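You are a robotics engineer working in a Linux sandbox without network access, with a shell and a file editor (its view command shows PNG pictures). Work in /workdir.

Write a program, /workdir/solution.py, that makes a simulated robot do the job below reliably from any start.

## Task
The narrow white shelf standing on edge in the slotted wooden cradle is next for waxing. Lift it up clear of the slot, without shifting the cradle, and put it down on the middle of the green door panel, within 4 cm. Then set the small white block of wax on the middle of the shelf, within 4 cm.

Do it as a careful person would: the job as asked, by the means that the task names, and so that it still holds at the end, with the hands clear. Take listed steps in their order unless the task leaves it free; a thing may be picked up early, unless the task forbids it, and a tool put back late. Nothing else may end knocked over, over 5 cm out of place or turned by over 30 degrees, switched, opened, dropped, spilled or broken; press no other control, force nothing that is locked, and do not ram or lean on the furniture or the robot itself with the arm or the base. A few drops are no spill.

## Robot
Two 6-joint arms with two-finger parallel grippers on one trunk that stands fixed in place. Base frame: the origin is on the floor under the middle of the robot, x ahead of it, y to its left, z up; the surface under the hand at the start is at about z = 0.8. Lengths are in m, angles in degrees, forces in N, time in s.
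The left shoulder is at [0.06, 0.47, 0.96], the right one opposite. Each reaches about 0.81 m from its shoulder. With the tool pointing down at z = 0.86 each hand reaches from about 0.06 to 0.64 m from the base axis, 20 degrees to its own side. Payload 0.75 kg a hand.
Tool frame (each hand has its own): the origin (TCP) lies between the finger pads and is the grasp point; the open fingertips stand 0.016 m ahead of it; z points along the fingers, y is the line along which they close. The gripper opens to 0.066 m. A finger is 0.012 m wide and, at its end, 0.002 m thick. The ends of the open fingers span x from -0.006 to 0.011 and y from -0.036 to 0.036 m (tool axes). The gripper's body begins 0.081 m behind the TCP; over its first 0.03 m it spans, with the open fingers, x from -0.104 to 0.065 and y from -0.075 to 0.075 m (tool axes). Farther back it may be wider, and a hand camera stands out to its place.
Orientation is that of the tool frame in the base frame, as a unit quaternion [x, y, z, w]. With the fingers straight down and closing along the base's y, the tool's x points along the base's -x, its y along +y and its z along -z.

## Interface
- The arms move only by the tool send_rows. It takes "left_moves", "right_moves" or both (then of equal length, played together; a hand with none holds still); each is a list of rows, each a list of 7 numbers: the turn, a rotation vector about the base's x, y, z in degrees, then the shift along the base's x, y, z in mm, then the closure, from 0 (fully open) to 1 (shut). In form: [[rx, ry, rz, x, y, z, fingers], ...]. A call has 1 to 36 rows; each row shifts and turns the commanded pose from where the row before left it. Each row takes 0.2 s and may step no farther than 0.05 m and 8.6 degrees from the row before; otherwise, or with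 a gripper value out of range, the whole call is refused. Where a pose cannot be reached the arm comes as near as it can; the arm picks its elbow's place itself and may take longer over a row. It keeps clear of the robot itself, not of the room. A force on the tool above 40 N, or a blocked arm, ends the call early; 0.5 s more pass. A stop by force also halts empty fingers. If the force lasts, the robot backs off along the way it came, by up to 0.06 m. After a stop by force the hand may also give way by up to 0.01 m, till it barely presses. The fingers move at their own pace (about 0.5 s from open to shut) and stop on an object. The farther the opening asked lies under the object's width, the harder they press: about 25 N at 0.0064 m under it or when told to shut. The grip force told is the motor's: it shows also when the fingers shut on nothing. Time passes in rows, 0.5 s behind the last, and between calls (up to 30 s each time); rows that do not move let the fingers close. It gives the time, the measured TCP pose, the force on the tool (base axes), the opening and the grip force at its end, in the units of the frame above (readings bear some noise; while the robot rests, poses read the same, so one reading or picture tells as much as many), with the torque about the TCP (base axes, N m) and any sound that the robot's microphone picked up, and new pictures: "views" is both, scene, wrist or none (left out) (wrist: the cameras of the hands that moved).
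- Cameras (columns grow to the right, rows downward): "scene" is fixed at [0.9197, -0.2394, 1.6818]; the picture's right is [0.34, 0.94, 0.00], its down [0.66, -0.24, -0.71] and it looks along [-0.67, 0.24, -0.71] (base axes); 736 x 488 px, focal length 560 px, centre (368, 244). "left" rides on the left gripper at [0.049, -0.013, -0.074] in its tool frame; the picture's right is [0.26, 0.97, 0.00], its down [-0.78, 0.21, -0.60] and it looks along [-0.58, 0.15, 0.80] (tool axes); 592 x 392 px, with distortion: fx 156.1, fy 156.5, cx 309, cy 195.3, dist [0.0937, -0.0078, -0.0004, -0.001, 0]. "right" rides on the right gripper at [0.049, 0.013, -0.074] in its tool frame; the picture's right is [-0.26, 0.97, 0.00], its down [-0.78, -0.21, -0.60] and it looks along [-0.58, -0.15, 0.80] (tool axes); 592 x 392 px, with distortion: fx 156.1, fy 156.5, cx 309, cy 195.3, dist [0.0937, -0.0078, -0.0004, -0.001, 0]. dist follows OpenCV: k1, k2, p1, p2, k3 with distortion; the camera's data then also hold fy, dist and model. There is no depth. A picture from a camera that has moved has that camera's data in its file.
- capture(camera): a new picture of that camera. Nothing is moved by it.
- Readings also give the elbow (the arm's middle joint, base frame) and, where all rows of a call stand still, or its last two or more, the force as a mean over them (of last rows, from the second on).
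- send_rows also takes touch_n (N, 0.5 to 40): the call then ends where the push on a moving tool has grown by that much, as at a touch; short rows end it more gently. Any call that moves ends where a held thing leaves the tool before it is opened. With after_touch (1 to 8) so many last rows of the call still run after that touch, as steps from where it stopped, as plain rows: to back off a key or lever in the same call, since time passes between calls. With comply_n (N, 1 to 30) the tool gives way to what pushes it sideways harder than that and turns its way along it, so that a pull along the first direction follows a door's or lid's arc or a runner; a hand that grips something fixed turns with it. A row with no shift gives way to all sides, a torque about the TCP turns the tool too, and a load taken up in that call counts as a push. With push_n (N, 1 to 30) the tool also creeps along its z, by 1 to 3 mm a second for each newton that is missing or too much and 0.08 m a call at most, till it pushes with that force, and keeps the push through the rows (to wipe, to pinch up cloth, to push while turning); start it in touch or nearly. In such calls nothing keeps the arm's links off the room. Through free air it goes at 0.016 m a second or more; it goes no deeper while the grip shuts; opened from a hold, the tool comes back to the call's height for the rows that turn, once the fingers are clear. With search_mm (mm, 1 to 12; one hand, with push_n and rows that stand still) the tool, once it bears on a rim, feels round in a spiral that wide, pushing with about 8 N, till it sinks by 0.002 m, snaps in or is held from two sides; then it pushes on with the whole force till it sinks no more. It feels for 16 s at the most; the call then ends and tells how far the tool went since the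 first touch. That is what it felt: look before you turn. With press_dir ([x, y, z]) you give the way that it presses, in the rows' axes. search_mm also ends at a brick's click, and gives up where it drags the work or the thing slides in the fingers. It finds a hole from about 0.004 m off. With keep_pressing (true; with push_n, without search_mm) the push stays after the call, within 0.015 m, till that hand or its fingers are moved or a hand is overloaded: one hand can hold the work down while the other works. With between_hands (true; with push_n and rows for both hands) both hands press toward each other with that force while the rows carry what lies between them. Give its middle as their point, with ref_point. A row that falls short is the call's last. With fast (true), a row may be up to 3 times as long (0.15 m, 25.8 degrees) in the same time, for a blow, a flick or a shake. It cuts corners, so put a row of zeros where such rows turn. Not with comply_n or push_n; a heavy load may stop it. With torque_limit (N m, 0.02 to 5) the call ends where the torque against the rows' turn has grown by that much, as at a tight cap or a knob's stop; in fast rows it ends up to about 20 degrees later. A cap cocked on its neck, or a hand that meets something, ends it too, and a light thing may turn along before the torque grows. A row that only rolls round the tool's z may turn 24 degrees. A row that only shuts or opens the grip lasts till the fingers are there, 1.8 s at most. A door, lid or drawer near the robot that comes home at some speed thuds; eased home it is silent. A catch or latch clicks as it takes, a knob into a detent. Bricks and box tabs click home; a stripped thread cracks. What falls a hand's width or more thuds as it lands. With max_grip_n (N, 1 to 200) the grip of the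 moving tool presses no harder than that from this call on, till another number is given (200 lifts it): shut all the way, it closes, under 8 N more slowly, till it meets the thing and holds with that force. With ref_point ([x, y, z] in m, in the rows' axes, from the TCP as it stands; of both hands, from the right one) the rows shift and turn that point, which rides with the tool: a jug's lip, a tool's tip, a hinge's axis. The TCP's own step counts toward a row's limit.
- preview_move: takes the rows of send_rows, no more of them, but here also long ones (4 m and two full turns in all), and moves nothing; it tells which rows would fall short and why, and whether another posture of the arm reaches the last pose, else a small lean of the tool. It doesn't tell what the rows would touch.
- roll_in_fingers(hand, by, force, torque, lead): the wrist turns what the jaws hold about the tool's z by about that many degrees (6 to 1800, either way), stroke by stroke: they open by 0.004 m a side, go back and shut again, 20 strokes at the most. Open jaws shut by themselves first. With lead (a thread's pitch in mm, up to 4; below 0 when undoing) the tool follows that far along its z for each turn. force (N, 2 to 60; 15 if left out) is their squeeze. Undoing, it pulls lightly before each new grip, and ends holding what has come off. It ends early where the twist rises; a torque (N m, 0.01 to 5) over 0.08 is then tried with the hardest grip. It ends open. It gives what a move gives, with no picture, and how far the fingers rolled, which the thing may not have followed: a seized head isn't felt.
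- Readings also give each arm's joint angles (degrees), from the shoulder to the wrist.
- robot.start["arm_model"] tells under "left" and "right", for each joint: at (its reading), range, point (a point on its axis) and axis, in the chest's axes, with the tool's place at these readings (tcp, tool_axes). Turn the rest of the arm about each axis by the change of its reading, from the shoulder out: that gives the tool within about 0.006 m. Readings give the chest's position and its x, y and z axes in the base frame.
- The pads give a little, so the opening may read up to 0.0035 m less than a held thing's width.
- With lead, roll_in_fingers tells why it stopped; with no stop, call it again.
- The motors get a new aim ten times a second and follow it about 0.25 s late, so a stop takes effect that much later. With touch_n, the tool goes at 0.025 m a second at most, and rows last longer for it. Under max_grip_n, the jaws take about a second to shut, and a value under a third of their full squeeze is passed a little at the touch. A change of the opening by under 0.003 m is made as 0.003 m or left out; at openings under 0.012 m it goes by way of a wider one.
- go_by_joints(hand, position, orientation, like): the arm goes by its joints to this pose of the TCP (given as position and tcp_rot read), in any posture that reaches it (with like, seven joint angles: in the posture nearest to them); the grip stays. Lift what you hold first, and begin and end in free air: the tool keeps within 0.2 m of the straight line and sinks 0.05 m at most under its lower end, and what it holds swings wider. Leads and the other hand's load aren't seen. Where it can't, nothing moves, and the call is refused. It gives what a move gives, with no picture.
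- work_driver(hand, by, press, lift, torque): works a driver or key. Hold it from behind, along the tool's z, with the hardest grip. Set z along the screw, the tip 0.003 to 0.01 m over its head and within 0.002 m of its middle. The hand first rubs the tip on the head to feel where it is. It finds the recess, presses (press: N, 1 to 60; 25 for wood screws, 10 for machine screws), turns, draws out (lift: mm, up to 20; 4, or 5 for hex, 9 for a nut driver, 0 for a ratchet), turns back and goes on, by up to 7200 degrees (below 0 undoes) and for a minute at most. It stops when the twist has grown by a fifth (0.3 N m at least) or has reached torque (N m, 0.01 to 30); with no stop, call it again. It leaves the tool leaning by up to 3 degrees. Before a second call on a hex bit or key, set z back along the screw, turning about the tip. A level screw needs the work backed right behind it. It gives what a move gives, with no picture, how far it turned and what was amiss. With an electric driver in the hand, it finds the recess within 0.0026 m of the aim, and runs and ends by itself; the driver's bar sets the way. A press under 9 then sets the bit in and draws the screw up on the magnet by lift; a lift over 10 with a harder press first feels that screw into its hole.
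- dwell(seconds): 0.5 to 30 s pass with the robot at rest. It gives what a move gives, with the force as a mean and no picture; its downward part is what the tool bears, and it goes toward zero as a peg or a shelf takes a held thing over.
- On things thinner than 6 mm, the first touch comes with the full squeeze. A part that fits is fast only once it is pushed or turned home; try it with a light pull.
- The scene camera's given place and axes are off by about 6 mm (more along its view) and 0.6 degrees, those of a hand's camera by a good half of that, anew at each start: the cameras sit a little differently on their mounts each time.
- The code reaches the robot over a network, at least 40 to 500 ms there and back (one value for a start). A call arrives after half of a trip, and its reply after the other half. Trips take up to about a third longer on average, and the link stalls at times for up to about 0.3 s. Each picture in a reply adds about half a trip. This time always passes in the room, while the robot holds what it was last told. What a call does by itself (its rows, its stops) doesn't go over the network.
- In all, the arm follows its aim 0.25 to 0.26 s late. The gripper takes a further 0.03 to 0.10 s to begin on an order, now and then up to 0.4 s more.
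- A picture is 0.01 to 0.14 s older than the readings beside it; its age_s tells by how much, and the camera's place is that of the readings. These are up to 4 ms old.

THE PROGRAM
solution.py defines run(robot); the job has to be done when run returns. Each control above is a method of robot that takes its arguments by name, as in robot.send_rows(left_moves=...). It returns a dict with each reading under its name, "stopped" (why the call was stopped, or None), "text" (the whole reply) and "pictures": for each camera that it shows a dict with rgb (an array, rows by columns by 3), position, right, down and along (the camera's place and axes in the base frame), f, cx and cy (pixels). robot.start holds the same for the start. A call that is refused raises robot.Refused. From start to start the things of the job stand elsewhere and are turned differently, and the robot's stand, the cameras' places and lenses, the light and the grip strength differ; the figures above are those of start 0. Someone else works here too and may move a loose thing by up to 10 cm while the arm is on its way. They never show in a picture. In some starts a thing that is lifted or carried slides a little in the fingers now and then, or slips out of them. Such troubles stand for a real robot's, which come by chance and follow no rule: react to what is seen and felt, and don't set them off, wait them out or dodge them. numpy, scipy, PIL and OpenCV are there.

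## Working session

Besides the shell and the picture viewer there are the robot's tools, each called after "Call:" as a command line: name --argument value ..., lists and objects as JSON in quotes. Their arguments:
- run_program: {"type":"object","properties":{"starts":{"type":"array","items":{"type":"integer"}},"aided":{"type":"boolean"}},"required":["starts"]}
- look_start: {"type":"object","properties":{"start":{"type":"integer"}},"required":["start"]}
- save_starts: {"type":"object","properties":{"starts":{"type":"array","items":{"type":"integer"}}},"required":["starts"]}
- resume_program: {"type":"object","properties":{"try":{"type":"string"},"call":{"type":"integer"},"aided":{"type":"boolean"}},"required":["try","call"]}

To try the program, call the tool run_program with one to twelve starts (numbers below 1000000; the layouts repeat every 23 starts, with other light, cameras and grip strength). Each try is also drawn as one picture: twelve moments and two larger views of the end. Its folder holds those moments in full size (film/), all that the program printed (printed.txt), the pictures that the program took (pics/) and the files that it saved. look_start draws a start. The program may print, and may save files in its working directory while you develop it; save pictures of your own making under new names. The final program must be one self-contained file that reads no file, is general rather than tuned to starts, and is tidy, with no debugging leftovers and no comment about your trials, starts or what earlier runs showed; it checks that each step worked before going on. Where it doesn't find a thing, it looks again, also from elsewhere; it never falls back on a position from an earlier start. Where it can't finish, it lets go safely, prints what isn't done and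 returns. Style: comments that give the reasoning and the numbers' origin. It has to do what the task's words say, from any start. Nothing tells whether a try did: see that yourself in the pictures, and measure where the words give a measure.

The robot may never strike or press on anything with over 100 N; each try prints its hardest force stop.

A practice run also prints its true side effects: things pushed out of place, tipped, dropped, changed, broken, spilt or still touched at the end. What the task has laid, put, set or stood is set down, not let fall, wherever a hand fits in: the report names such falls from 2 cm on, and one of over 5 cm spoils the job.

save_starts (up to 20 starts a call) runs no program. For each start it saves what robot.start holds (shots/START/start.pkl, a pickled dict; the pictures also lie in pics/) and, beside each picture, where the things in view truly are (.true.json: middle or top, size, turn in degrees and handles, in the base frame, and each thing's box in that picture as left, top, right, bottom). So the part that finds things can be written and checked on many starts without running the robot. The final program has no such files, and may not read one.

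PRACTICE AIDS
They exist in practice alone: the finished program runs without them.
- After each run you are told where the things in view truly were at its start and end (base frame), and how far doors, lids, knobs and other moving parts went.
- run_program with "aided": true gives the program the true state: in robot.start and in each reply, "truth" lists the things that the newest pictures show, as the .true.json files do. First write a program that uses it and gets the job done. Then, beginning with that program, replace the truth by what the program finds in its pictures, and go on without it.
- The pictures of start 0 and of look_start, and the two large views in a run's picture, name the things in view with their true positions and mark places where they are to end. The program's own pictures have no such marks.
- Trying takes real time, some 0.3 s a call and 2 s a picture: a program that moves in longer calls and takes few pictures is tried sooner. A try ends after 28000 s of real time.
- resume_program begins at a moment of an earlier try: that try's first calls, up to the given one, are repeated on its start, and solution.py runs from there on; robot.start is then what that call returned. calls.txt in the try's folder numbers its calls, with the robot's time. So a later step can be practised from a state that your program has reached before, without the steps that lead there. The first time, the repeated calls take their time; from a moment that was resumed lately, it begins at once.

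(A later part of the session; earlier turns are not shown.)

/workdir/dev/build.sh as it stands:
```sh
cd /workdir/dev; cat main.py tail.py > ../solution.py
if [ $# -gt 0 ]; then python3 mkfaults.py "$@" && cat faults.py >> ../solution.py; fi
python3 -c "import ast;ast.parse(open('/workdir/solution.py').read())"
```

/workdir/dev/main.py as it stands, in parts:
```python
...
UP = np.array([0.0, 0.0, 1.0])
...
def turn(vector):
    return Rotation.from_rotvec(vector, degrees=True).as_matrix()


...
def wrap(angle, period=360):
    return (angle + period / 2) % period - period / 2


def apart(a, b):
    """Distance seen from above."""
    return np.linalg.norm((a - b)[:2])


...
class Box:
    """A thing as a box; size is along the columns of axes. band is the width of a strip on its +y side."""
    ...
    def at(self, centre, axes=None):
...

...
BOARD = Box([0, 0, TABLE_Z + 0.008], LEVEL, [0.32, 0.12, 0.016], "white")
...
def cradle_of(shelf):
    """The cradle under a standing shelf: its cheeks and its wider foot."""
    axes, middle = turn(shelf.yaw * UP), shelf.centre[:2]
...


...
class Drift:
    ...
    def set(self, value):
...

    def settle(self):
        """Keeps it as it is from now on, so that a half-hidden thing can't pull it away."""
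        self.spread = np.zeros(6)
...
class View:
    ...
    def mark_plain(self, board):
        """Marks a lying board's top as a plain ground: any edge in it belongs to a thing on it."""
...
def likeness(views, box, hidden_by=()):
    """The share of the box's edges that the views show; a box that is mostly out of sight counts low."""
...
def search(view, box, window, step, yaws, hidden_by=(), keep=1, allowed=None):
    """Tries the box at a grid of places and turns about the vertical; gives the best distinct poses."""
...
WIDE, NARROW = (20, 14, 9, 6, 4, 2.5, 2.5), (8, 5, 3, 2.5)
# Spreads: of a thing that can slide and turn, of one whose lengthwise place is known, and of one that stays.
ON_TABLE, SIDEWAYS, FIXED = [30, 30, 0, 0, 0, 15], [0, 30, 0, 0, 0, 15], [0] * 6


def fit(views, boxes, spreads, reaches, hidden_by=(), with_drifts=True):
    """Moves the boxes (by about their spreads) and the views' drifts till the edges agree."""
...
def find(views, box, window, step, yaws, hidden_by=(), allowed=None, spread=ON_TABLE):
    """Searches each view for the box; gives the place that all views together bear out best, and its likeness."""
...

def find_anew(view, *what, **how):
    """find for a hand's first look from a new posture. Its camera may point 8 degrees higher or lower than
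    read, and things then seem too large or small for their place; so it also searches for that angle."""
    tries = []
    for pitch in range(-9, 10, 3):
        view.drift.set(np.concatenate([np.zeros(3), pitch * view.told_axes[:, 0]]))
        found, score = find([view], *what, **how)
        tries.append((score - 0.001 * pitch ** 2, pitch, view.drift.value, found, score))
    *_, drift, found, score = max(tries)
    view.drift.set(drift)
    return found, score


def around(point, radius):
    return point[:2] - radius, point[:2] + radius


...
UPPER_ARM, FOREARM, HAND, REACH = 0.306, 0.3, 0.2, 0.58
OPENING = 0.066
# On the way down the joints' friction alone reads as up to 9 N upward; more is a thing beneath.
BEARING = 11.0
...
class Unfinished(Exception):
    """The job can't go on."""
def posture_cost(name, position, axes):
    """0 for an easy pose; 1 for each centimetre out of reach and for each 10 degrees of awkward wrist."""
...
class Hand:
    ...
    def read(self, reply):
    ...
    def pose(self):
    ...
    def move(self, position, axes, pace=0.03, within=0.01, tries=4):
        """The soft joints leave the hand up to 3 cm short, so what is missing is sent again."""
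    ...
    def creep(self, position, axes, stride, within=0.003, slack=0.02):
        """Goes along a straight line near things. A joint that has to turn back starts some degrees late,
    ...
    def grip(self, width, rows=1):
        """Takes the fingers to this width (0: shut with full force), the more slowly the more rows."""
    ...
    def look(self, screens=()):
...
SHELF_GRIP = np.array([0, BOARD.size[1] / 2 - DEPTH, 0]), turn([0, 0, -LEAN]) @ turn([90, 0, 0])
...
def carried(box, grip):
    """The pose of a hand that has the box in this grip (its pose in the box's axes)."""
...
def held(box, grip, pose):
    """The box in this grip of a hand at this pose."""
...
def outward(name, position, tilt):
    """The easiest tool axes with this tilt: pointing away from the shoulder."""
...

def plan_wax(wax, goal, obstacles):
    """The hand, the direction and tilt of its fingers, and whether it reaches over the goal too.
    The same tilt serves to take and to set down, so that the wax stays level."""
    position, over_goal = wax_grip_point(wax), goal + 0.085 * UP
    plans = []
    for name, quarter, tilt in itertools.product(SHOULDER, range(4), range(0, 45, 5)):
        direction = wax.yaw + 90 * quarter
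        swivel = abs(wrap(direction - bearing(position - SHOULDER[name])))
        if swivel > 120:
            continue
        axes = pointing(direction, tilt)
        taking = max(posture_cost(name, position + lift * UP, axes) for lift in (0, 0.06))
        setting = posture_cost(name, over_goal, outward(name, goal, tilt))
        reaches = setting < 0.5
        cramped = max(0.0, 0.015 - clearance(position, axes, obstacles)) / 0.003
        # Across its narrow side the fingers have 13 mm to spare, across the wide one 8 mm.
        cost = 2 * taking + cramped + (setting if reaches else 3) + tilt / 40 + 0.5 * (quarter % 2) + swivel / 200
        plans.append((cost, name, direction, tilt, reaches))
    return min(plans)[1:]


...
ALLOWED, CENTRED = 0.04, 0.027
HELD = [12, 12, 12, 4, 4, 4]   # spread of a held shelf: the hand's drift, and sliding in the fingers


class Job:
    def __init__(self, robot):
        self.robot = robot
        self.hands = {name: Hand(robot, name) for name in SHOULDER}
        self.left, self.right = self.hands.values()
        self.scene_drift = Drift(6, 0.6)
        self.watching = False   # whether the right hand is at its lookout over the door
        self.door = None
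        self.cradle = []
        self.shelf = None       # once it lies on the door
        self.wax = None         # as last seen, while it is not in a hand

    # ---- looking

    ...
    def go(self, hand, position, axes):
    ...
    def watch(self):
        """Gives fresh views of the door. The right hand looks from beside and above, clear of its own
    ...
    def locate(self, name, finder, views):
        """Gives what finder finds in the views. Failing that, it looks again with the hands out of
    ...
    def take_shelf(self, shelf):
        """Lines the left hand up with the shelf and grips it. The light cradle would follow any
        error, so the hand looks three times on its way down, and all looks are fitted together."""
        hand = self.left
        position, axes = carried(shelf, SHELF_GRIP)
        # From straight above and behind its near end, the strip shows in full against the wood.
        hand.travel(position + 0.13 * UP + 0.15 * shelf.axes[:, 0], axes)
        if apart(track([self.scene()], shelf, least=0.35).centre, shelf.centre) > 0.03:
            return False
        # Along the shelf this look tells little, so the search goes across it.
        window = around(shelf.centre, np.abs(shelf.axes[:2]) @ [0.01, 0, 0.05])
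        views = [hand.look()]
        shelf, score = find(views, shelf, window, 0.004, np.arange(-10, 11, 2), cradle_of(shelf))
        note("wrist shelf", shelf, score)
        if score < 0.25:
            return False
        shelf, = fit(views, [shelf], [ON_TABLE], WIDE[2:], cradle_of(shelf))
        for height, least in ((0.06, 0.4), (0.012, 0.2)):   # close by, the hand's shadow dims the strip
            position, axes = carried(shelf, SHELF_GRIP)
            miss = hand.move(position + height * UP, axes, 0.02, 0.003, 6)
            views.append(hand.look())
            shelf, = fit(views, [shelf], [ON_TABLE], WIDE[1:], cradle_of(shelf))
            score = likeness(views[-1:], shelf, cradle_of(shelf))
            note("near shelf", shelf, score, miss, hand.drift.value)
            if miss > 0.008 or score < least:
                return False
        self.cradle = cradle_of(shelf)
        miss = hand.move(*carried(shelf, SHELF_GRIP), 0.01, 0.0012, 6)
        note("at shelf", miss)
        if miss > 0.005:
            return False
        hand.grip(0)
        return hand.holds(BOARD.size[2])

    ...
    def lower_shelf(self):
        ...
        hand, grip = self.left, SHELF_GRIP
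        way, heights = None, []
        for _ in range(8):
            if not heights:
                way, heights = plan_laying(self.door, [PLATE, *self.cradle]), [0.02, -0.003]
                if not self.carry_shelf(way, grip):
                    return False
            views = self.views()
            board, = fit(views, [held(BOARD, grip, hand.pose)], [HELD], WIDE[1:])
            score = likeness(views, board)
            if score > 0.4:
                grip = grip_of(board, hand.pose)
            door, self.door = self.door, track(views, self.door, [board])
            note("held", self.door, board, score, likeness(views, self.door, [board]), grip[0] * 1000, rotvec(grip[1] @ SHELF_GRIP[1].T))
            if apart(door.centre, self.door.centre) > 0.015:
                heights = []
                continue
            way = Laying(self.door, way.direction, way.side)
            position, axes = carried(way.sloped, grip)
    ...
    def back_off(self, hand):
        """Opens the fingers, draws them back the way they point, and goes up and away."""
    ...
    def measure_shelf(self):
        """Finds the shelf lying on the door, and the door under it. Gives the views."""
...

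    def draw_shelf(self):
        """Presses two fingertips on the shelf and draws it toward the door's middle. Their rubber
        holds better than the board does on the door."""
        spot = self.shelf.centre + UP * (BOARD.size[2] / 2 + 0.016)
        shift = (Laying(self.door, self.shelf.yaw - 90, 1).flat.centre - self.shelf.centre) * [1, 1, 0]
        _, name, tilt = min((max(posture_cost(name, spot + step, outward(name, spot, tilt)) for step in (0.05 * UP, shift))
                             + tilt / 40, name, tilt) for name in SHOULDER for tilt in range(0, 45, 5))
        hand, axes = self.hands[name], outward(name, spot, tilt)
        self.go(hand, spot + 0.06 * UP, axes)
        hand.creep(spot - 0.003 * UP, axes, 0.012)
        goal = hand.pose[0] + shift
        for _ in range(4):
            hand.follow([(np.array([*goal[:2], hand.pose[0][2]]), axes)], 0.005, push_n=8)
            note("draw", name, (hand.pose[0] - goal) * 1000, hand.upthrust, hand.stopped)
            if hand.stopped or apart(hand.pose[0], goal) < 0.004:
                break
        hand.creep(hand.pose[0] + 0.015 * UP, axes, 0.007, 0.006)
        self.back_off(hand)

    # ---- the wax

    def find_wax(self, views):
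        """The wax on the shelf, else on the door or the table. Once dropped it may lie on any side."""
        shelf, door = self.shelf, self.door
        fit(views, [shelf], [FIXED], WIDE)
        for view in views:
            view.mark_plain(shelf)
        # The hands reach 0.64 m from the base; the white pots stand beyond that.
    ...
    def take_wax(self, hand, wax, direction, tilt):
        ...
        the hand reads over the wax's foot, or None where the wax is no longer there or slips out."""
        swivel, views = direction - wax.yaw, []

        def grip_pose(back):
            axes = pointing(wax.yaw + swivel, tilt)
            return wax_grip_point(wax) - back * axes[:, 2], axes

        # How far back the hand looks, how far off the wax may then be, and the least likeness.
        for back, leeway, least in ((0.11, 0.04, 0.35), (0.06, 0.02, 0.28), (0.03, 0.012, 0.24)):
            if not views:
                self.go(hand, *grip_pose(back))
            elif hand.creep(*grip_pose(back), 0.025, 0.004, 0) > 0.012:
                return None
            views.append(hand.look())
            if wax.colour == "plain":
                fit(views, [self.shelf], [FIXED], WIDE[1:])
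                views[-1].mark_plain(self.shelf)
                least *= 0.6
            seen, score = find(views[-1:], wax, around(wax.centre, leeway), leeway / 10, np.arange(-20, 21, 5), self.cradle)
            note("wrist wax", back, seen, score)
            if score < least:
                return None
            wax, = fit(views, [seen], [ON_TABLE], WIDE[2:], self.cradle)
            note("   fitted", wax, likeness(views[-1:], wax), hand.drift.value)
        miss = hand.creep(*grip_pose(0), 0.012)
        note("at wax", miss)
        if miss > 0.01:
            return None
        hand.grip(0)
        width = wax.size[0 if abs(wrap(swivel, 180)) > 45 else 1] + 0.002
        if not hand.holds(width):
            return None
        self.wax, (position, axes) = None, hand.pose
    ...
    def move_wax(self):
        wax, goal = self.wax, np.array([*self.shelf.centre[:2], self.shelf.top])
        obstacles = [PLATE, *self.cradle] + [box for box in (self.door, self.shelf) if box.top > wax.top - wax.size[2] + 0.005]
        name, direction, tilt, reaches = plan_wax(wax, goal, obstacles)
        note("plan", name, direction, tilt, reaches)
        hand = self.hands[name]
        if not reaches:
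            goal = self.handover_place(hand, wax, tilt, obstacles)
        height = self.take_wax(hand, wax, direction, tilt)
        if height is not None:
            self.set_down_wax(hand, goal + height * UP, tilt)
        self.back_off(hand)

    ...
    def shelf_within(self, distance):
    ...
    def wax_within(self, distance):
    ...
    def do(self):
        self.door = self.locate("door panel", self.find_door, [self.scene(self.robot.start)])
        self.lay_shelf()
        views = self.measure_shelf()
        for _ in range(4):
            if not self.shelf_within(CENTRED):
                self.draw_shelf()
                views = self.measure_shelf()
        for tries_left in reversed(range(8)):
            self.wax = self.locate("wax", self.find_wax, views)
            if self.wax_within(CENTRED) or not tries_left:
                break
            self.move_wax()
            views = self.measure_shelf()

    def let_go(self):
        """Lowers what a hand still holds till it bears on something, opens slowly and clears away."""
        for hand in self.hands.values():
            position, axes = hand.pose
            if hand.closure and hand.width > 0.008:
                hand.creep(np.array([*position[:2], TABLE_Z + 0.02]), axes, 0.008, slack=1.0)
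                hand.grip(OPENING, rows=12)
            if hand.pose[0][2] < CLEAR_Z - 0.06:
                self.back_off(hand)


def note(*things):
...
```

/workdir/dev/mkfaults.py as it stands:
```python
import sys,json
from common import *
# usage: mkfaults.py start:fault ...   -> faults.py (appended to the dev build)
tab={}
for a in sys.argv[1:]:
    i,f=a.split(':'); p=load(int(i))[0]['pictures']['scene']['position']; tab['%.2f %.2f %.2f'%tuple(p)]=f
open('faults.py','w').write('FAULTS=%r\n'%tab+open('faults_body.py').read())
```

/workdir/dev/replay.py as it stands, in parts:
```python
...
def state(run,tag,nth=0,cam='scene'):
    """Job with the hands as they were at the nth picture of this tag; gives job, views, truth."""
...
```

```bash
cd /workdir/dev && python3 - <<'E'
s=open('main.py').read()
def rep(a,b):
    global s
    assert s.count(a)==1,(s.count(a),a); s=s.replace(a,b)
def between(a,b,new):
    global s
    i=s.index(a); j=s.index(b,i); s=s[:i]+new+s[j:]
between('def find_anew','def around','''def find_anew(views, *what, **how):
    """find for a hand's first look from a new posture. Its camera may point 8 degrees higher or lower than
    read, and things then seem too large or small for their place; so it searches for that angle too."""
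    drift, tries = views[0].drift, []
    for pitch in range(-9, 10, 3):
        drift.set(np.concatenate([np.zeros(3), pitch * views[0].told_axes[:, 0]]))
        found, score = find(views, *what, **how)
        tries.append((score - 0.001 * pitch ** 2, drift.value, found, score))   # small angles are likelier
    _, value, found, score = max(tries, key=lambda one: one[0])
    drift.set(value)
    return found, score


''')
between("        # Along the shelf this look tells little","        for height, least in ((0.06","""        # A hand tells the shelf's lengthwise place less well than the scene camera, so it searches across it.
        window = around(shelf.centre, np.abs(shelf.axes[:2]) @ [0.001, 0, 0.05])
        views = [hand.look()]
        shelf, score = find_anew(views, shelf, window, 0.004, np.arange(-10, 11, 2), cradle_of(shelf), spread=SIDEWAYS)
        note("wrist shelf", shelf, score)
        if score < 0.3:
            return False
        shelf, = fit(views, [shelf], [SIDEWAYS], NARROW[1:], cradle_of(shelf))
""")
rep("shelf, = fit(views, [shelf], [ON_TABLE], WIDE[1:], cradle_of(shelf))","shelf, = fit(views, [shelf], [SIDEWAYS], WIDE[1:], cradle_of(shelf))")
rep('''        miss = hand.move(*carried(shelf, SHELF_GRIP), 0.01, 0.0012, 6)
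        note("at shelf", miss)
        if miss > 0.005:
''','''        position, axes = carried(shelf, SHELF_GRIP)
        miss = hand.move(position, axes, 0.01, 0.0012, 6)
        note("at shelf", miss, (hand.pose[0] - position) * 1000)
        if miss > 0.01 or abs((hand.pose[0] - position) @ shelf.axes[:, 2]) > 0.004:
''')
rep('''            board, = fit(views, [held(BOARD, grip, hand.pose)], [HELD], WIDE[1:])
            score = likeness(views, board)
''','''            board, score = find_held_shelf(views, held(BOARD, grip, hand.pose))
''')
rep('''HELD = [12, 12, 12, 4, 4, 4]   # spread of a held shelf: the hand's drift, and sliding in the fingers
''','''

def find_held_shelf(views, expected):
    """The hand's drift and sliding in the fingers shift and turn it by more than one fit reaches."""
    guesses = [expected.at(expected.centre + expected.axes @ shift, expected.axes @ turn(angle * UP))
               for shift, angle in [([0, 0, 0], 0), ([0.025, 0, 0], 0), ([-0.025, 0, 0], 0), ([0, 0.02, 0], 0),
                                    ([0, -0.02, 0], 0), ([0, 0, 0], 12), ([0, 0, 0], -12)]]
    boards = [fit(views, [guess], [IN_HAND], WIDE[1:])[0] for guess in guesses]
    note("   guesses", [likeness(views, board) for board in boards])
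    return max(((board, likeness(views, board)) for board in boards), key=lambda pair: pair[1])
''')
rep('''# Spreads: of a thing that can slide and turn, of one whose lengthwise place is known, and of one that stays.
ON_TABLE, SIDEWAYS, FIXED = [30, 30, 0, 0, 0, 15], [0, 30, 0, 0, 0, 15], [0] * 6
''','''# How far a fit may move a thing (see Box.moved).
IN_HAND, ON_TABLE, SIDEWAYS, FIXED = [12, 12, 12, 4, 4, 4], [30, 30, 0, 0, 0, 15], [0, 30, 0, 0, 0, 15], [0] * 6
''')
between("    def draw_shelf","    # ---- the wax",'''    def push_shelf(self):
        """Slides the shelf toward the door's middle, lengthwise or across, whichever is farther off.
        The shut fingertips push on the middle of its side, 7 mm over the door."""
        shelf = self.shelf
        off = (self.door.centre - shelf.centre) @ shelf.axes[:, :2]
        k = np.abs(off).argmax()
        way, side = np.sign(off[k]) * shelf.axes[:, k], shelf.size[k] / 2 + FINGERTIP / 2
        start, end = shelf.centre - (side + 0.025) * way, shelf.centre - (side - abs(off[k])) * way
        name, axes = easiest_hand([start + 0.08 * UP, end])
        start, end = (tip - 0.001 * UP - TIP_AHEAD * axes[:, 2] for tip in (start, end))
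        hand = self.hands[name]
        self.go(hand, start + 0.07 * UP, axes)
        views = [hand.look()]
        fit(views, [self.door, shelf], [FIXED, FIXED], WIDE)
        note("draw", name, likeness(views, shelf), hand.drift.value)
        hand.grip(0)
        if hand.creep(start, axes, 0.015, slack=0.04) < 0.006:
            miss = hand.creep(end, axes, 0.01, slack=0)
            note("pushed", miss)
            hand.creep(end - 0.012 * way, axes, 0.012, 0.005, 0)
        hand.creep(hand.pose[0] + 0.04 * UP, axes, 0.02, 0.015)
        self.back_off(hand)

''')
rep('''OPENING = 0.066
''','''OPENING, FINGERTIP, TIP_AHEAD = 0.066, 0.012, 0.016
''')
rep('''def plan_wax(wax, goal, obstacles):
    """The hand, the direction and tilt of its fingers, and whether it reaches over the goal too.
    The same tilt serves to take and to set down, so that the wax stays level."""
''','''def easiest_hand(positions):
    """The hand that reaches all these positions with the least tilt, and its axes."""
    _, name, tilt = min((max(posture_cost(name, p, outward(name, positions[0], tilt)) for p in positions) + tilt / 40, name, tilt)
                        for name in SHOULDER for tilt in range(0, 45, 5))
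    return name, outward(name, positions[0], tilt)


def plan_wax(wax, goal, obstacles, failed):
    """The hand, the direction and tilt of its fingers, and whether it reaches over the goal too.
    The same tilt serves to take and to set down, so that the wax stays level.
    failed lists hands and directions that were tried on the wax where it lies now."""
''')
rep('''        plans.append((cost, name, direction, tilt, reaches))
''','''        cost += sum(name == hand and abs(wrap(direction - tried)) < 45 for hand, tried in failed)
        plans.append((cost, name, direction, tilt, reaches))
''')
rep('''        name, direction, tilt, reaches = plan_wax(wax, goal, obstacles)
''','''        failed = [grip for place, grip in self.grips if apart(place, wax.centre) < 0.015]
        name, direction, tilt, reaches = plan_wax(wax, goal, obstacles, failed)
        self.grips.append((wax.centre, (name, direction)))
''')
rep('''        self.wax = None         # as last seen, while it is not in a hand
''','''        self.wax = None         # as last seen, while it is not in a hand
        self.grips = []         # where and how a hand has gone for the wax
''')
between('''            if wax.colour == "plain":
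                fit(views, [self.shelf]''','''        miss = hand.creep(*grip_pose(0)''','''            finder = find_anew if len(views) == 1 else find
            if wax.colour == "plain":   # here the shelf tells the drift, and the edges are fainter
                fit(views, [self.shelf], [FIXED], WIDE)
                views[-1].mark_plain(self.shelf)
                finder, least = find, 0.6 * least
            wax, score = finder(views[-1:], wax, around(wax.centre, leeway), leeway / 10, np.arange(-20, 21, 5), self.cradle)
            note("wrist wax", back, wax, score)
            if score < least:
                return None
            if len(views) > 1:
                wax, = fit(views, [wax], [ON_TABLE], WIDE[2:], self.cradle)
            note("   fitted", wax, likeness(views[-1:], wax), hand.drift.value)
''')
rep("((0.11, 0.04, 0.35), (0.06, 0.02, 0.28), (0.03, 0.012, 0.24))","((0.11, 0.04, 0.4), (0.06, 0.02, 0.35), (0.03, 0.012, 0.3))")
between("        views = self.measure_shelf()\n        for _ in range(4):","    def let_go",'''        pushes, grips = 4, 7
        while True:   # each round first checks what the one before has done
            views = self.measure_shelf()
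            if pushes and not self.shelf_within(CENTRED):
                pushes -= 1
                self.push_shelf()
                continue
            if not self.shelf_within(ALLOWED):
                raise Unfinished("the shelf could not be pushed to the middle of the door panel")
            self.wax = self.locate("wax", self.find_wax, views)
            if self.wax_within(CENTRED) or not grips:
                return
            grips -= 1
            self.move_wax()

''')
open('main.py','w').write(s)
E
cat > t20.py <<'E'
from replay import *
import glob,os,re,main
from multiprocessing import Pool
main.note=lambda *a: None
def job(run):
    txt=open(f'/workdir/runs/{run}/my.txt').read()
    m=re.search(r'^watch.*\[(.*)\] \[(.*)\]',txt,re.M); o=run
    for n in (0,1):
        J,V,th=state(run,'lower_shelf',n)
        if J is None: return o
        for v,g in zip(V,m.groups()): v.drift.set(np.array(g.split(),float)); v.drift.settle()
        e=held(BOARD,SHELF_GRIP,J.left.told); t0=time.time()
        b0,=fit(V,[e],[IN_HAND],WIDE[1:]); b,sc=find_held_shelf(V,e); T=np.array(th['narrow shelf']['centre'])
        o+=f' | {likeness(V,b0):.2f} {(b0.centre-T)*1000} -> {sc:.2f} {(b.centre-T)*1000} {time.time()-t0:.1f}s'
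    return o
if __name__=='__main__':
    runs=[os.path.basename(r) for r in sorted(glob.glob('/workdir/runs/00[89]*')+glob.glob('/workdir/runs/010*'))]
    with Pool(2) as P: print('\n'.join(P.map(job,runs)))
E
python3 t20.py
```

```text
008_start21 | 0.73 [ 0.1  4.6  1.2] -> 0.74 [ 0.1  4.6  1.2] 0.8s | 0.73 [-0.2  4.1  1.4] -> 0.74 [-0.3  4.1  1.6] 0.8s
008_start3 | 0.71 [ 4.8 -2.9 -1.4] -> 0.72 [ 5.0 -3.7 -0.7] 0.9s | 0.79 [ 5.3 -3.6  0.0] -> 0.79 [ 5.2 -3.5 -0.1] 0.8s
009_start0 | 0.86 [ 5.0  2.0  0.5] -> 0.87 [ 4.4  2.0  1.2] 0.9s | 0.86 [ 5.4  1.7  0.5] -> 0.86 [ 5.4  1.7  0.4] 0.9s
009_start10 | 0.88 [ 4.3  0.2  2.9] -> 0.88 [ 4.3  0.2  2.8] 0.9s | 0.90 [ 3.4  0.9  2.2] -> 0.90 [ 3.4  0.9  2.1] 0.9s
009_start12 | 0.89 [ 1.0  5.2 -2.0] -> 0.89 [ 1.0  5.2 -2.1] 0.9s | 0.88 [ 0.5  5.0 -2.7] -> 0.88 [ 0.6  5.1 -2.9] 0.9s
009_start14 | 0.80 [ 3.2 -3.4  5.4] -> 0.80 [ 3.2 -3.4  5.3] 0.8s | 0.90 [ 3.2 -2.9  6.6] -> 0.90 [ 3.2 -2.8  6.6] 0.9s
009_start15 | 0.70 [ 1.2 -3.7 -1.3] -> 0.70 [ 1.2 -3.7 -1.3] 0.9s | 0.73 [ 1.1 -4.1 -1.9] -> 0.75 [ 0.7 -4.1 -1.3] 0.9s
009_start18 | 0.83 [-5.2 -2.0  1.3] -> 0.83 [-5.1 -2.1  1.2] 0.9s | 0.84 [-4.7 -1.3  1.5] -> 0.84 [-4.7 -1.5  1.8] 0.9s
009_start22 | 0.91 [ 4.1  4.2  1.2] -> 0.92 [ 4.1  4.2  1.2] 0.9s | 0.87 [ 5.3  5.5 -1.1] -> 0.87 [ 5.3  5.4 -1.1] 0.8s
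009_start4 | 0.85 [-0.1 -1.1  3.4] -> 0.86 [-0.1 -1.9  5.1] 0.8s | 0.78 [ 0.2 -0.9  2.5] -> 0.78 [ 0.3 -1.1  2.8] 0.8s
009_start5 | 0.82 [ 2.2  2.7  0.1] -> 0.83 [ 2.3  2.6  0.2] 0.8s | 0.82 [ 1.1  1.5  3.0] -> 0.82 [ 1.2  1.4  2.9] 0.8s
009_start6 | 0.66 [-3.4  4.2 -5.1] -> 0.66 [-3.4  4.2 -5.1] 0.8s | 0.75 [-2.5  6.4 -8.3] -> 0.75 [-2.5  6.4 -8.3] 0.8s
009_start7 | 0.78 [-0.5 -1.2  2.5] -> 0.78 [-0.5 -1.3  2.5] 0.8s | 0.71 [-1.1 -0.4  1.5] -> 0.71 [-1.1 -0.5  1.7] 0.8s
009_start9 | 0.90 [ 6.9  2.9  0.3] -> 0.90 [ 6.8  2.9  0.3] 0.8s | 0.92 [ 7.2  2.0  1.7] -> 0.92 [ 7.3  2.0  1.8] 0.8s
010_start1 | 0.44 [-12.4  -4.3   6.9] -> 0.85 [ 0.4 -3.8 -2.7] 0.9s | 0.89 [ 1.0 -4.4 -2.6] -> 0.90 [ 1.0 -4.8 -2.1] 0.9s
010_start11 | 0.82 [-9.0 -4.0  1.3] -> 0.82 [-9.0 -4.0  1.3] 0.8s | 0.81 [-8.8 -4.1  0.7] -> 0.81 [-8.9 -4.1  0.8] 0.8s
010_start16 | 0.88 [ 1.7 -2.8  3.1] -> 0.89 [ 1.7 -2.8  3.1] 0.8s | 0.74 [ 2.3 -2.3  3.6] -> 0.74 [ 2.2 -2.2  3.4] 0.9s
010_start17 | 0.28 [  2.3 -24.0  12.6] -> 0.76 [ 7.6  4.5  2.3] 0.8s | 0.22 [ -7.9 -23.2  16.7] -> 0.62 [  6.2 -26.8   8.8] 0.8s
010_start19 | 0.77 [-0.5 -0.9  1.7] -> 0.77 [-0.5 -0.9  1.8] 0.8s | 0.77 [-0.8 -0.4  2.9] -> 0.77 [-0.8 -0.4  2.9] 0.8s
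010_start2 | 0.76 [-1.7 -4.9  0.8] -> 0.76 [-1.7 -4.9  0.8] 0.8s | 0.82 [-1.6 -4.2 -1.9] -> 0.83 [-0.9 -6.6  0.8] 0.8s
010_start20 | 0.83 [-0.5 -3.9  2.7] -> 0.83 [-0.4 -3.5  2.9] 0.9s | 0.88 [-1.2 -3.2  3.1] -> 0.88 [-1.2 -3.3  3.2] 0.8s
010_start23 | 0.80 [ 0.6  1.6 -0.1] -> 0.81 [ 0.5  1.7 -0.1] 0.9s | 0.72 [ 2.9  1.7  7.9] -> 0.82 [ 1.4  2.2  0.1] 0.8s
010_start24
010_start25 | 0.76 [ 1.6  1.6  0.2] -> 0.76 [ 1.6  1.6  0.2] 0.9s | 0.83 [ 2.6  0.7  1.4] -> 0.83 [ 2.6  0.7  1.4] 0.9s
010_start6 | 0.76 [-3.1  1.3  1.5] -> 0.76 [-3.0  1.4  1.4] 0.8s | 0.78 [-3.3  2.1  1.7] -> 0.78 [-3.3  2.1  1.7] 0.9s
010_start8 | 0.71 [ 3.7  0.8 -1.0] -> 0.74 [ 3.3  0.9 -0.5] 0.9s | 0.74 [ 4.2  0.9 -0.8] -> 0.74 [ 4.2  0.9 -0.8] 0.9s
```

```bash
cd /workdir/dev && sh build.sh 1:lay=0/4.5 26:lay=-3/-3 27:lay=5.5/0 28:set=3/6 29:set=0/-8 17:blind=0 20:hand 30:drop=0.55/5/40 31:lay=0/-6,set=-3/0 9:none 32:drop=0/8/70 33:hand
```

```text
(no output)
```

Call:
run_program --starts '[1,26,27,28,29,17,20,30,31,9,32,33]' --aided true

```text
start 1: the program ran to its end; ended at 306 s after 194 calls; force stops 0; side effects: none; picture: runs/011_start1/film.png
truly, at the start (base frame, m): narrow shelf middle [0.53, 0.18, 0.878], turned -90.0 degrees; small door middle [0.395, -0.17, 0.808], turned -90.0 degrees; wax block middle [0.366, 0.064, 0.812], turned -94.0 degrees; edging cradle middle [0.53, 0.18, 0.83], turned -90.0 degrees
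truly, at the end (base frame, m): narrow shelf middle [0.385, -0.168, 0.824], turned -91.0 degrees; small door middle [0.395, -0.17, 0.808], turned -90.0 degrees; wax block middle [0.385, -0.17, 0.844], turned -131.0 degrees; slice of bread middle [0.39, -0.479, 0.807]; pencilled batten middle [0.61, -0.25, 0.809], turned -180.0 degrees; slice of bread middle [0.4, -0.619, 0.807]; sandwich press plate middle [0.723, -0.65, 0.893], turned to -0.0 degrees (shut 0.0, open 100.0)
truly, parts that move: sandwich press plate turns from 0 (shut) to 100 (open) degrees: -0 at the start, -0 to -0 on the way, -0 at the end

start 26: the program ran to its end; ended at 221 s after 139 calls; force stops 0; side effects: raw shelf is still touched; picture: runs/011_start26/film.png
truly, at the start (base frame, m): narrow shelf middle [0.48, 0.217, 0.878], turned -90.0 degrees; small door middle [0.347, -0.052, 0.808], turned 175.0 degrees; wax block middle [0.323, 0.227, 0.812], turned -121.0 degrees; edging cradle middle [0.48, 0.217, 0.83], turned -90.0 degrees; paint pot middle [0.68, 0.42, 0.833], turned -90.0 degrees; pot of worktop oil middle [0.65, 0.247, 0.833], turned -90.0 degrees; pencilled batten middle [0.56, -0.213, 0.809], turned -180.0 degrees
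truly, at the end (base frame, m): narrow shelf middle [0.304, -0.04, 0.833], turned -18.0 degrees; small door middle [0.346, -0.053, 0.808], turned 174.0 degrees; wax block middle [0.32, -0.035, 0.853], turned 113.0 degrees; pencilled batten middle [0.56, -0.213, 0.809], turned -180.0 degrees; slice of bread middle [0.34, -0.529, 0.807]; edging cradle middle [0.481, 0.217, 0.83], turned -90.0 degrees

start 27: the program ran to its end; ended at 253 s after 162 calls; force stops 0; side effects: none; picture: runs/011_start27/film.png
truly, at the start (base frame, m): narrow shelf middle [0.478, 0.22, 0.878], turned -90.0 degrees; small door middle [0.343, -0.13, 0.808], turned -90.0 degrees; wax block middle [0.343, 0.192, 0.812], turned 33.0 degrees; edging cradle middle [0.478, 0.22, 0.83], turned -90.0 degrees; pencilled batten middle [0.558, -0.21, 0.809], turned 180.0 degrees
truly, at the end (base frame, m): narrow shelf middle [0.335, -0.124, 0.824], turned -95.0 degrees; small door middle [0.342, -0.13, 0.808], turned -90.0 degrees; wax block middle [0.327, -0.135, 0.844], turned -70.0 degrees; slice of bread middle [0.39, -0.479, 0.807]; pencilled batten middle [0.575, -0.214, 0.809], turned 179.0 degrees; slice of bread middle [0.399, -0.619, 0.807]; edging cradle middle [0.479, 0.22, 0.83], turned -90.0 degrees

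start 28: the program ran to its end; ended at 224 s after 144 calls; force stops 0; side effects: none; picture: runs/011_start28/film.png
truly, at the start (base frame, m): narrow shelf middle [0.48, 0.132, 0.878], turned -90.0 degrees; small door middle [0.345, -0.218, 0.808], turned -90.0 degrees; wax block middle [0.334, 0.085, 0.812], turned -15.0 degrees; edging cradle middle [0.48, 0.132, 0.83], turned -90.0 degrees; pencilled batten middle [0.56, -0.298, 0.809], turned -180.0 degrees
truly, at the end (base frame, m): narrow shelf middle [0.344, -0.218, 0.824], turned -112.0 degrees; small door middle [0.345, -0.218, 0.808], turned -90.0 degrees; wax block middle [0.342, -0.224, 0.844], turned 41.0 degrees; slice of bread middle [0.34, -0.529, 0.807]; pencilled batten middle [0.56, -0.298, 0.809], turned -180.0 degrees; slice of bread middle [0.35, -0.669, 0.807]; sandwich press plate middle [0.673, -0.7, 0.893], turned to -0.0 degrees (shut 0.0, open 100.0)
truly, parts that move: sandwich press plate turns from 0 (shut) to 100 (open) degrees: -0 at the start, -0 to -0 on the way, -0 at the end

start 29: the program ran to its end; ended at 146 s after 96 calls; force stops 0; side effects: none; picture: runs/011_start29/film.png
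truly, at the start (base frame, m): narrow shelf middle [0.48, 0.251, 0.878], turned -90.0 degrees; small door middle [0.316, -0.121, 0.808], turned 95.0 degrees; wax block middle [0.426, 0.094, 0.812], turned 123.0 degrees; edging cradle middle [0.48, 0.251, 0.83], turned -90.0 degrees; pencilled batten middle [0.56, -0.179, 0.809], turned -180.0 degrees; pot of worktop oil middle [0.65, 0.281, 0.833], turned -90.0 degrees
truly, at the end (base frame, m): narrow shelf middle [0.317, -0.122, 0.824], turned -84.0 degrees; small door middle [0.316, -0.121, 0.808], turned 95.0 degrees; wax block middle [0.346, -0.132, 0.844], turned 44.0 degrees; slice of bread middle [0.34, -0.479, 0.807]; pencilled batten middle [0.56, -0.179, 0.809], turned -180.0 degrees; edging cradle middle [0.477, 0.251, 0.83], turned -90.0 degrees; slice of bread middle [0.35, -0.619, 0.807]
Stopped: the left arm did not get to its place (out of reach).
Not done: the wax is not on the middle of the shelf.

start 17: the program ran to its end; ended at 292 s after 183 calls; force stops 0; side effects: none; picture: runs/011_start17/film.png
truly, at the start (base frame, m): narrow shelf middle [0.48, 0.199, 0.878], turned -90.0 degrees; small door middle [0.345, -0.151, 0.808], turned -90.0 degrees; wax block middle [0.283, 0.108, 0.812], turned -84.0 degrees; edging cradle middle [0.48, 0.199, 0.83], turned -90.0 degrees; pot of worktop oil middle [0.65, 0.229, 0.833], turned -90.0 degrees; pencilled batten middle [0.56, -0.231, 0.809], turned -180.0 degrees; paint pot middle [0.68, 0.42, 0.833], turned -90.0 degrees
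truly, at the end (base frame, m): narrow shelf middle [0.351, -0.147, 0.824], turned -91.0 degrees; small door middle [0.344, -0.15, 0.808], turned -90.0 degrees; wax block middle [0.368, -0.148, 0.844], turned -68.0 degrees; slice of bread middle [0.34, -0.529, 0.807]; pencilled batten middle [0.56, -0.231, 0.809], turned -180.0 degrees; slice of bread middle [0.35, -0.669, 0.807]; edging cradle middle [0.475, 0.2, 0.83], turned -90.0 degrees
truly, parts that move: sandwich press plate turns from 0 (shut) to 100 (open) degrees: -0 at the start, -0 to -0 on the way, -0 at the end

start 20: the program ran to its end; ended at 164 s after 109 calls; force stops 0; side effects: none; picture: runs/011_start20/film.png
truly, at the start (base frame, m): narrow shelf middle [0.48, 0.155, 0.878], turned -90.0 degrees; small door middle [0.326, -0.129, 0.808], turned 88.0 degrees; wax block middle [0.35, 0.162, 0.812], turned 149.0 degrees; edging cradle middle [0.48, 0.155, 0.83], turned -90.0 degrees; pencilled batten middle [0.56, -0.275, 0.809], turned -180.0 degrees
truly, at the end (base frame, m): narrow shelf middle [0.32, -0.129, 0.824], turned -93.0 degrees; small door middle [0.326, -0.129, 0.808], turned 88.0 degrees; wax block middle [0.316, -0.125, 0.844], turned -155.0 degrees; slice of bread middle [0.34, -0.479, 0.807]; pencilled batten middle [0.56, -0.275, 0.809], turned -180.0 degrees; slice of bread middle [0.35, -0.619, 0.807]

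start 30: the program ran to its end; ended at 243 s after 152 calls; force stops 0; side effects: none; picture: runs/011_start30/film.png
truly, at the start (base frame, m): narrow shelf middle [0.48, 0.235, 0.878], turned -90.0 degrees; small door middle [0.345, -0.115, 0.808], turned -90.0 degrees; wax block middle [0.366, 0.104, 0.812], turned 92.0 degrees; edging cradle middle [0.48, 0.235, 0.83], turned -90.0 degrees; pot of worktop oil middle [0.65, 0.265, 0.833], turned -90.0 degrees; paint pot middle [0.68, 0.42, 0.833], turned -90.0 degrees; pencilled batten middle [0.56, -0.195, 0.809], turned 180.0 degrees
truly, at the end (base frame, m): narrow shelf middle [0.336, -0.114, 0.824], turned -96.0 degrees; small door middle [0.345, -0.115, 0.808], turned -90.0 degrees; wax block middle [0.333, -0.111, 0.844], turned 53.0 degrees; slice of bread middle [0.34, -0.529, 0.807]; pencilled batten middle [0.56, -0.195, 0.809], turned 180.0 degrees; edging cradle middle [0.48, 0.235, 0.83], turned -90.0 degrees; slice of bread middle [0.349, -0.669, 0.807]

start 31: the program ran to its end; ended at 176 s after 123 calls; force stops 0; side effects: none; picture: runs/011_start31/film.png
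truly, at the start (base frame, m): narrow shelf middle [0.53, 0.243, 0.878], turned -90.0 degrees; small door middle [0.395, -0.107, 0.808], turned -90.0 degrees; wax block middle [0.364, 0.103, 0.812], turned 177.0 degrees; edging cradle middle [0.53, 0.243, 0.83], turned -90.0 degrees; pencilled batten middle [0.61, -0.187, 0.809], turned 180.0 degrees
truly, at the end (base frame, m): narrow shelf middle [0.386, -0.112, 0.824], turned -89.0 degrees; small door middle [0.395, -0.107, 0.808], turned -90.0 degrees; wax block middle [0.364, -0.105, 0.844], turned 136.0 degrees; slice of bread middle [0.39, -0.529, 0.807]; pencilled batten middle [0.61, -0.187, 0.809], turned 180.0 degrees; edging cradle middle [0.527, 0.243, 0.83], turned -89.0 degrees; slice of bread middle [0.399, -0.669, 0.807]

start 9: the program ran to its end; ended at 143 s after 86 calls; force stops 0; side effects: none; picture: runs/011_start9/film.png
truly, at the start (base frame, m): narrow shelf middle [0.48, 0.23, 0.878], turned -90.0 degrees; small door middle [0.352, -0.03, 0.808], turned -1.0 degrees; wax block middle [0.359, 0.215, 0.812], turned 19.0 degrees; edging cradle middle [0.48, 0.23, 0.83], turned -90.0 degrees; pencilled batten middle [0.56, -0.2, 0.809], turned 180.0 degrees
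truly, at the end (base frame, m): narrow shelf middle [0.359, -0.024, 0.824], turned -10.0 degrees; small door middle [0.352, -0.03, 0.808], turned -1.0 degrees; wax block middle [0.361, -0.032, 0.844], turned -60.0 degrees; pencilled batten middle [0.56, -0.2, 0.809], turned 180.0 degrees; slice of bread middle [0.34, -0.529, 0.807]; edging cradle middle [0.479, 0.23, 0.83], turned -90.0 degrees

start 32: the program ran to its end; ended at 245 s after 130 calls; force stops 0; side effects: eraser block tipped; picture: runs/011_start32/film.png
truly, at the start (base frame, m): narrow shelf middle [0.48, 0.23, 0.878], turned -90.0 degrees; small door middle [0.352, -0.03, 0.808], turned -1.0 degrees; wax block middle [0.359, 0.215, 0.812], turned 19.0 degrees; edging cradle middle [0.48, 0.23, 0.83], turned -90.0 degrees; pencilled batten middle [0.56, -0.2, 0.809], turned -180.0 degrees
truly, at the end (base frame, m): narrow shelf middle [0.367, -0.029, 0.824], turned -8.0 degrees; small door middle [0.352, -0.03, 0.808], turned -1.0 degrees; wax block middle [0.359, -0.043, 0.844], turned 119.0 degrees; pencilled batten middle [0.56, -0.2, 0.809], turned -180.0 degrees; slice of bread middle [0.34, -0.529, 0.807]; edging cradle middle [0.479, 0.23, 0.83], turned -89.0 degrees

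start 33: the program ran to its end; ended at 169 s after 121 calls; force stops 0; side effects: none; picture: runs/011_start33/film.png
truly, at the start (base frame, m): narrow shelf middle [0.48, 0.261, 0.878], turned -90.0 degrees; small door middle [0.345, -0.089, 0.808], turned -90.0 degrees; wax block middle [0.37, 0.143, 0.812], turned -160.0 degrees; edging cradle middle [0.48, 0.261, 0.83], turned -90.0 degrees; pencilled batten middle [0.56, -0.169, 0.809], turned -180.0 degrees
truly, at the end (base frame, m): narrow shelf middle [0.339, -0.085, 0.824], turned -89.0 degrees; small door middle [0.344, -0.089, 0.808], turned -90.0 degrees; wax block middle [0.338, -0.097, 0.844], turned 118.0 degrees; pencilled batten middle [0.56, -0.169, 0.809], turned -180.0 degrees; slice of bread middle [0.34, -0.529, 0.807]; edging cradle middle [0.482, 0.261, 0.83], turned -90.0 degrees
```

```bash
cd /workdir && python3 dev/summ.py runs/011* | cut -c1-700; for s in 1 26 27 31; do echo "=== $s"; grep -v '^        #' runs/011_start$s/my.txt | grep  '^      T\|^draw\|^pushed\|^measured\|^flat\|STOP' | cut -c1-170 | sed -n '/^flat/,$p' | grep -v ^flat; done
```

```text
011_start1 D0.83 W0.93/0.93 S0.82 s0.62 n0.87 n0.78 H0.88/0.93/y65.6 H0.87/0.78/y64.8 F0.83 M44/0.90 DRAW F0.83 M44/0.90 DRAW F0.84 M44/0.91 DRAW F0.84 M44/0.91 DRAW F0.82 M11/0.85 Xp0.00/-0.08/-0.08 Xw0.74/0.39/0.48 [r15] w0.74 w0.76 w0.68 W0.79/0.85 F0.84 M11/0.85 Xp0.50/0.30/0.25 Fz (16.5, '#116push_shelf') 
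011_start17 D0.89 D0.88 D0.36 D0.88 D0.87 W0.89/0.88 S0.56 S0.56 S0.32 S0.55 S0.10 S0.56 S0.35 W0.88/0.88 s0.53 n0.82 n0.83 H0.81/0.88/y47.8 H0.83/0.82/y47.0 F0.83 F0.81 F0.67 M30/0.69 DRAW W0.78/0.83 F0.86 M7/0.83 Xp0.00/-0.08/-0.08 Xw0.73/0.35/0.30 Xp0.00/-0.08/-0.08 Xw0.73/0.33/0.35 Xp0.00/-0.08/-0.08 Xw0.81/0.48/0.40 [r25] w0.68 w0.04 W0.78/0.83 F0.85 M7/0.83 Xp0.00/-0.08/-0.08 Xw0.73/0.40/0.33 [l40] w0.57 w0.55 w0.56 F0.84 M7/0.83 Xp0.45/0.31/0.23 Fz (13.7, '#78lower_shelf') 
011_start20 D0.89 W0.91/0.91 S0.50 s0.72 n0.66 n0.41 H0.85/0.91/y32.9 H0.88/0.86/y33.8 F0.79 M6/0.85 Xp0.00/-0.08/-0.08 Xw0.80/0.50/0.44 [l30] w0.80 w0.07 F0.80 M6/0.85 Xp0.00/-0.08/-0.08 Xw0.79/0.52/0.43 [l30] w0.61 w0.55 w0.64 F0.83 M7/0.84 Xp0.52/0.40/0.25 Fz (21.3, '#98set_down_wax') 
011_start26 D0.61 W0.48/0.67 S0.48 s0.60 n0.85 n0.52 H0.67/0.52/y50.2 H0.71/0.47/y48.5 F0.68 M45/0.56 DRAW F0.66 M25/0.48 Xp0.06/0.01/0.00 Xw0.61/0.45/0.26 [l5] w0.73 w0.72 w0.00 F0.68 M25/0.48 Xp0.05/0.01/-0.00 Xw0.60/0.43/0.36 [l5] w0.79 w0.79 w0.77 F0.66 M25/0.48 Xp0.47/0.35/0.33 Fz (12.5, '#130set_down_wax') 
011_start27 D0.85 W0.85/0.91 S0.45 s0.67 n0.90 n0.22 H0.80/0.79/y18.9 H0.85/0.59/y18.3 F0.86 M55/0.93 DRAW W0.64/0.65 F0.87 M10/0.66 Xp0.00/-0.08/-0.08 Xw0.78/0.42/0.28 [l30] w0.78 w0.00 F0.87 M10/0.65 Xp0.00/-0.08/-0.08 Xw0.78/0.45/0.36 [l30] w0.79 w0.76 w0.71 STOP F0.87 M10/0.65 Xp0.00/-0.08/-0.08 Xw0.71/0.46/0.28 [l30] w0.79 w0.78 w0.73 F0.87 M10/0.66 Xp0.61/0.29/0.20 Fz (16.4, '#152set_down_wax') 
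011_start28 D0.93 W0.96/0.93 S0.49 s0.62 n0.69 n0.51 H0.83/0.93/y40.4 H0.89/0.84/y41.1 F0.81 M1/0.84 Xp0.00/-0.08/-0.08 Xw0.77/0.44/0.34 [r15] w0.68 w0.03 W0.81/0.78 F0.81 M1/0.82 Xp0.00/-0.08/-0.08 Xw0.79/0.47/0.43 [r0] w0.67 w0.57 w0.72 W0.79/0.78 F0.81 M1/0.82 Xp0.55/0.29/0.27 [r0] w0.49 w0.55 w0.43 W0.80/0.79 F0.81 M1/0.82 Xp0.55/0.31/0.26 Fz (11.4, '#135set_down_wax') 
011_start29 D0.91 W0.95/0.92 S0.90 s0.68 n0.88 n0.50 H0.86/0.93/y37.2 H0.86/0.82/y38.2 F0.93 M2/0.96 Xp0.00/-0.08/-0.08 Xw0.82/0.33/0.46 [l25] w0.78 w0.53 w0.70 Fz (13.0, '#89let_go') Stopped: the left arm did not get to its place (out of reach).
Not done: the wax is not on the middle of the shelf.
011_start30 D0.94 W0.92/0.90 S0.86 s0.65 n0.73 n0.60 H0.87/0.90/y28.6 H0.87/0.79/y28.8 F0.88 M11/0.81 Xp0.12/0.04/0.02 Xw0.81/0.44/0.58 [l25] w0.70 w0.60 w0.58 STOP F0.87 M11/0.81 Xp0.03/-0.02/0.02 Xw0.81/0.48/0.58 [r30] w0.73 w0.45 w0.73 W0.86/0.65 F0.88 M11/0.81 Xp0.45/0.30/0.26 [r0] w0.50 w0.46 w0.49 W0.86/0.65 F0.90 M11/0.82 Xp0.43/0.42/0.38 Fz (13.1, '#141set_down_wax') 
011_start31 D0.76 W0.85/0.91 S0.56 s0.74 n0.88 n0.64 H0.69/0.76/y39.3 H0.77/0.66/y39.1 F0.83 M60/0.72 DRAW W0.45/0.87 F0.82 M10/0.61 Xp0.06/-0.01/-0.03 Xw0.83/0.42/0.32 [r30] w0.74 w0.65 w0.73 W0.44/0.88 F0.82 M10/0.61 Xp0.68/0.46/0.38 Fz (15.5, '#113set_down_wax') 
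011_start32 D0.88 W0.90/0.75 S0.54 s0.50 n0.80 n0.78 H0.79/0.82/y37.3 H0.82/0.81/y39.0 F0.81 M15/0.75 Xp0.00/-0.08/-0.08 Xw0.78/0.43/0.30 [l10] w0.85 w0.79 w0.77 F0.81 M15/0.75 Xp0.00/-0.08/-0.08 Xw0.62/0.51/0.38 [l10] w0.66 w0.00 F0.81 M15/0.75 Xp0.00/-0.08/-0.08 Xw0.75/0.37/0.28 [l10] w0.74 w0.70 w0.74 F0.81 M15/0.75 Xp0.50/0.38/0.27 Fz (10.9, '#120set_down_wax') 
011_start33 D0.86 W0.87/0.93 S0.57 s0.65 n0.75 n0.85 H0.76/0.86/y27.0 H0.78/0.78/y26.9 F0.86 M7/0.83 Xp0.05/-0.02/-0.02 Xw0.82/0.57/0.28 [l20] w0.85 w0.77 w0.76 F0.84 M7/0.83 Xp0.05/-0.02/-0.03 Xw0.79/0.47/0.46 [l25] w0.76 w0.72 w0.69 F0.88 M7/0.83 Xp0.60/0.41/0.40 Fz (9.4, '#13take_shelf') 
011_start9 D0.94 W0.94/0.88 S0.53 s0.64 n0.89 n0.82 H0.92/0.91/y29.3 H0.91/0.85/y30.9 F0.91 M9/0.83 Xp0.00/-0.08/-0.08 Xw0.81/0.55/0.41 [l10] w0.83 w0.83 w0.79 F0.91 M9/0.84 Xp0.52/0.34/0.31 Fz (17.0, '#76set_down_wax') 
=== 1
measured <0.396 -0.176 0.808 y89.9 t0.0,0.0> <0.386 -0.134 0.824 y89.6 t0.0,0.0> 0.04383 0.9022
draw left 0.409 [3.6 2.8 0.5 5.6 -0.2 -2.4]
      T87 wax[0.365, 0.065, 0.812, -93.0, 0]
measured <0.396 -0.176 0.808 y89.9 t0.0,0.0> <0.386 -0.134 0.824 y89.6 t0.0,0.0> 0.04377 0.9034
draw left 0.5891 [2.8 0.3 2.2 6.1 2.2 0.3]
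      T106 wax[0.363, 0.066, 0.812, -93.0, 0]
measured <0.396 -0.176 0.808 y89.9 t0.0,0.0> <0.386 -0.134 0.824 y89.6 t0.0,0.0> 0.04392 0.9064
draw left 0.6001 [3.4 -0.9 2.0 6.6 2.0 0.1]
      T127 wax[0.36, 0.064, 0.812, -93.0, 0]
measured <0.396 -0.176 0.808 y89.9 t0.0,0.0> <0.386 -0.134 0.824 y89.6 t0.0,0.0> 0.04387 0.9051
draw left 0.5933 [3.4 -0.6 1.6 6.2 2.1 0.2]
pushed 0.001238
      T156 shelf[0.385, -0.168, 0.824, -91.0, 90] wax[0.355, 0.062, 0.812, -93.0, 0]
measured <0.396 -0.176 0.808 y89.9 t0.0,0.0> <0.385 -0.174 0.824 y88.6 t0.0,0.0> 0.01133 0.8504
      T193 wax[0.385, -0.17, 0.844, -131.0, 0]
measured <0.396 -0.176 0.808 y89.9 t0.0,0.0> <0.385 -0.174 0.824 y88.7 t0.0,0.0> 0.01127 0.8488
=== 26
measured <0.340 -0.038 0.808 y175.5 t0.0,0.0> <0.327 0.004 0.824 y170.4 t0.0,0.0> 0.04489 0.5555
draw left 0.4257 [2.2 8.0 -0.8 7.0 -6.0 -1.1]
pushed 0.002263
      T86 shelf[0.304, -0.04, 0.833, -19.0, 91] door[0.346, -0.053, 0.808, 174.0, 0]
measured <0.340 -0.038 0.808 y175.5 t0.0,0.0> <0.316 -0.034 0.824 y163.0 t0.0,0.0> 0.02495 0.4765
      T93 wax[0.331, 0.241, 0.812, -121.0, 0]
      T96 wax[0.36, 0.288, 0.812, -122.0, 0]
measured <0.340 -0.038 0.808 y175.5 t0.0,0.0> <0.316 -0.034 0.824 y163.0 t0.0,0.0> 0.02492 0.4752
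      T138 shelf[0.304, -0.04, 0.833, -18.0, 91] wax[0.32, -0.035, 0.853, 113.0, 3]
measured <0.340 -0.038 0.808 y175.5 t0.0,0.0> <0.316 -0.034 0.824 y163.1 t0.0,0.0> 0.02499 0.4751
=== 27
measured <0.340 -0.129 0.808 y89.5 t0.0,0.0> <0.395 -0.130 0.824 y84.5 t0.0,0.0> 0.05511 0.9264
draw right 0.8608 [0.3 -0.0 0.0 -0.2 -0.3 2.0]
pushed 0.003263
      T88 shelf[0.335, -0.125, 0.824, -95.0, 90] door[0.342, -0.13, 0.808, -90.0, 0]
measured <0.340 -0.129 0.808 y89.5 t0.0,0.0> <0.332 -0.123 0.824 y84.5 t0.0,0.0> 0.009717 0.6626
      T94 wax[0.362, 0.29, 0.812, 36.0, 0]
measured <0.340 -0.129 0.808 y89.5 t0.0,0.0> <0.332 -0.123 0.824 y84.5 t0.0,0.0> 0.00966 0.6455
  !! STOP 118 take_wax stopped in row 5 (left hand): the held thing left the tool; the commanded pose is now the measured one
      T126 wax[0.37, 0.286, 0.812, 55.0, 0]
measured <0.340 -0.129 0.808 y89.5 t0.0,0.0> <0.332 -0.123 0.824 y84.5 t0.0,0.0> 0.009757 0.6513
      T161 shelf[0.335, -0.124, 0.824, -95.0, 90] wax[0.327, -0.135, 0.844, -70.0, 0]
measured <0.340 -0.129 0.808 y89.5 t0.0,0.0> <0.332 -0.122 0.824 y84.4 t0.0,0.0> 0.01042 0.6612
=== 31
measured <0.395 -0.106 0.808 y90.3 t0.0,0.0> <0.388 -0.166 0.824 y90.1 t0.0,0.0> 0.06017 0.7229
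draw right 0.8325 [7.5 3.5 -0.7 0.2 4.0 -4.3]
pushed 0.002214
      T85 shelf[0.387, -0.112, 0.824, -89.0, 90]
measured <0.395 -0.106 0.808 y90.3 t0.0,0.0> <0.386 -0.111 0.824 y91.1 t0.0,0.0> 0.01003 0.6149
      T122 shelf[0.386, -0.112, 0.824, -89.0, 90] wax[0.364, -0.105, 0.844, 136.0, 0]
measured <0.395 -0.106 0.808 y90.3 t0.0,0.0> <0.386 -0.111 0.824 y91.1 t0.0,0.0> 0.01043 0.6125
```

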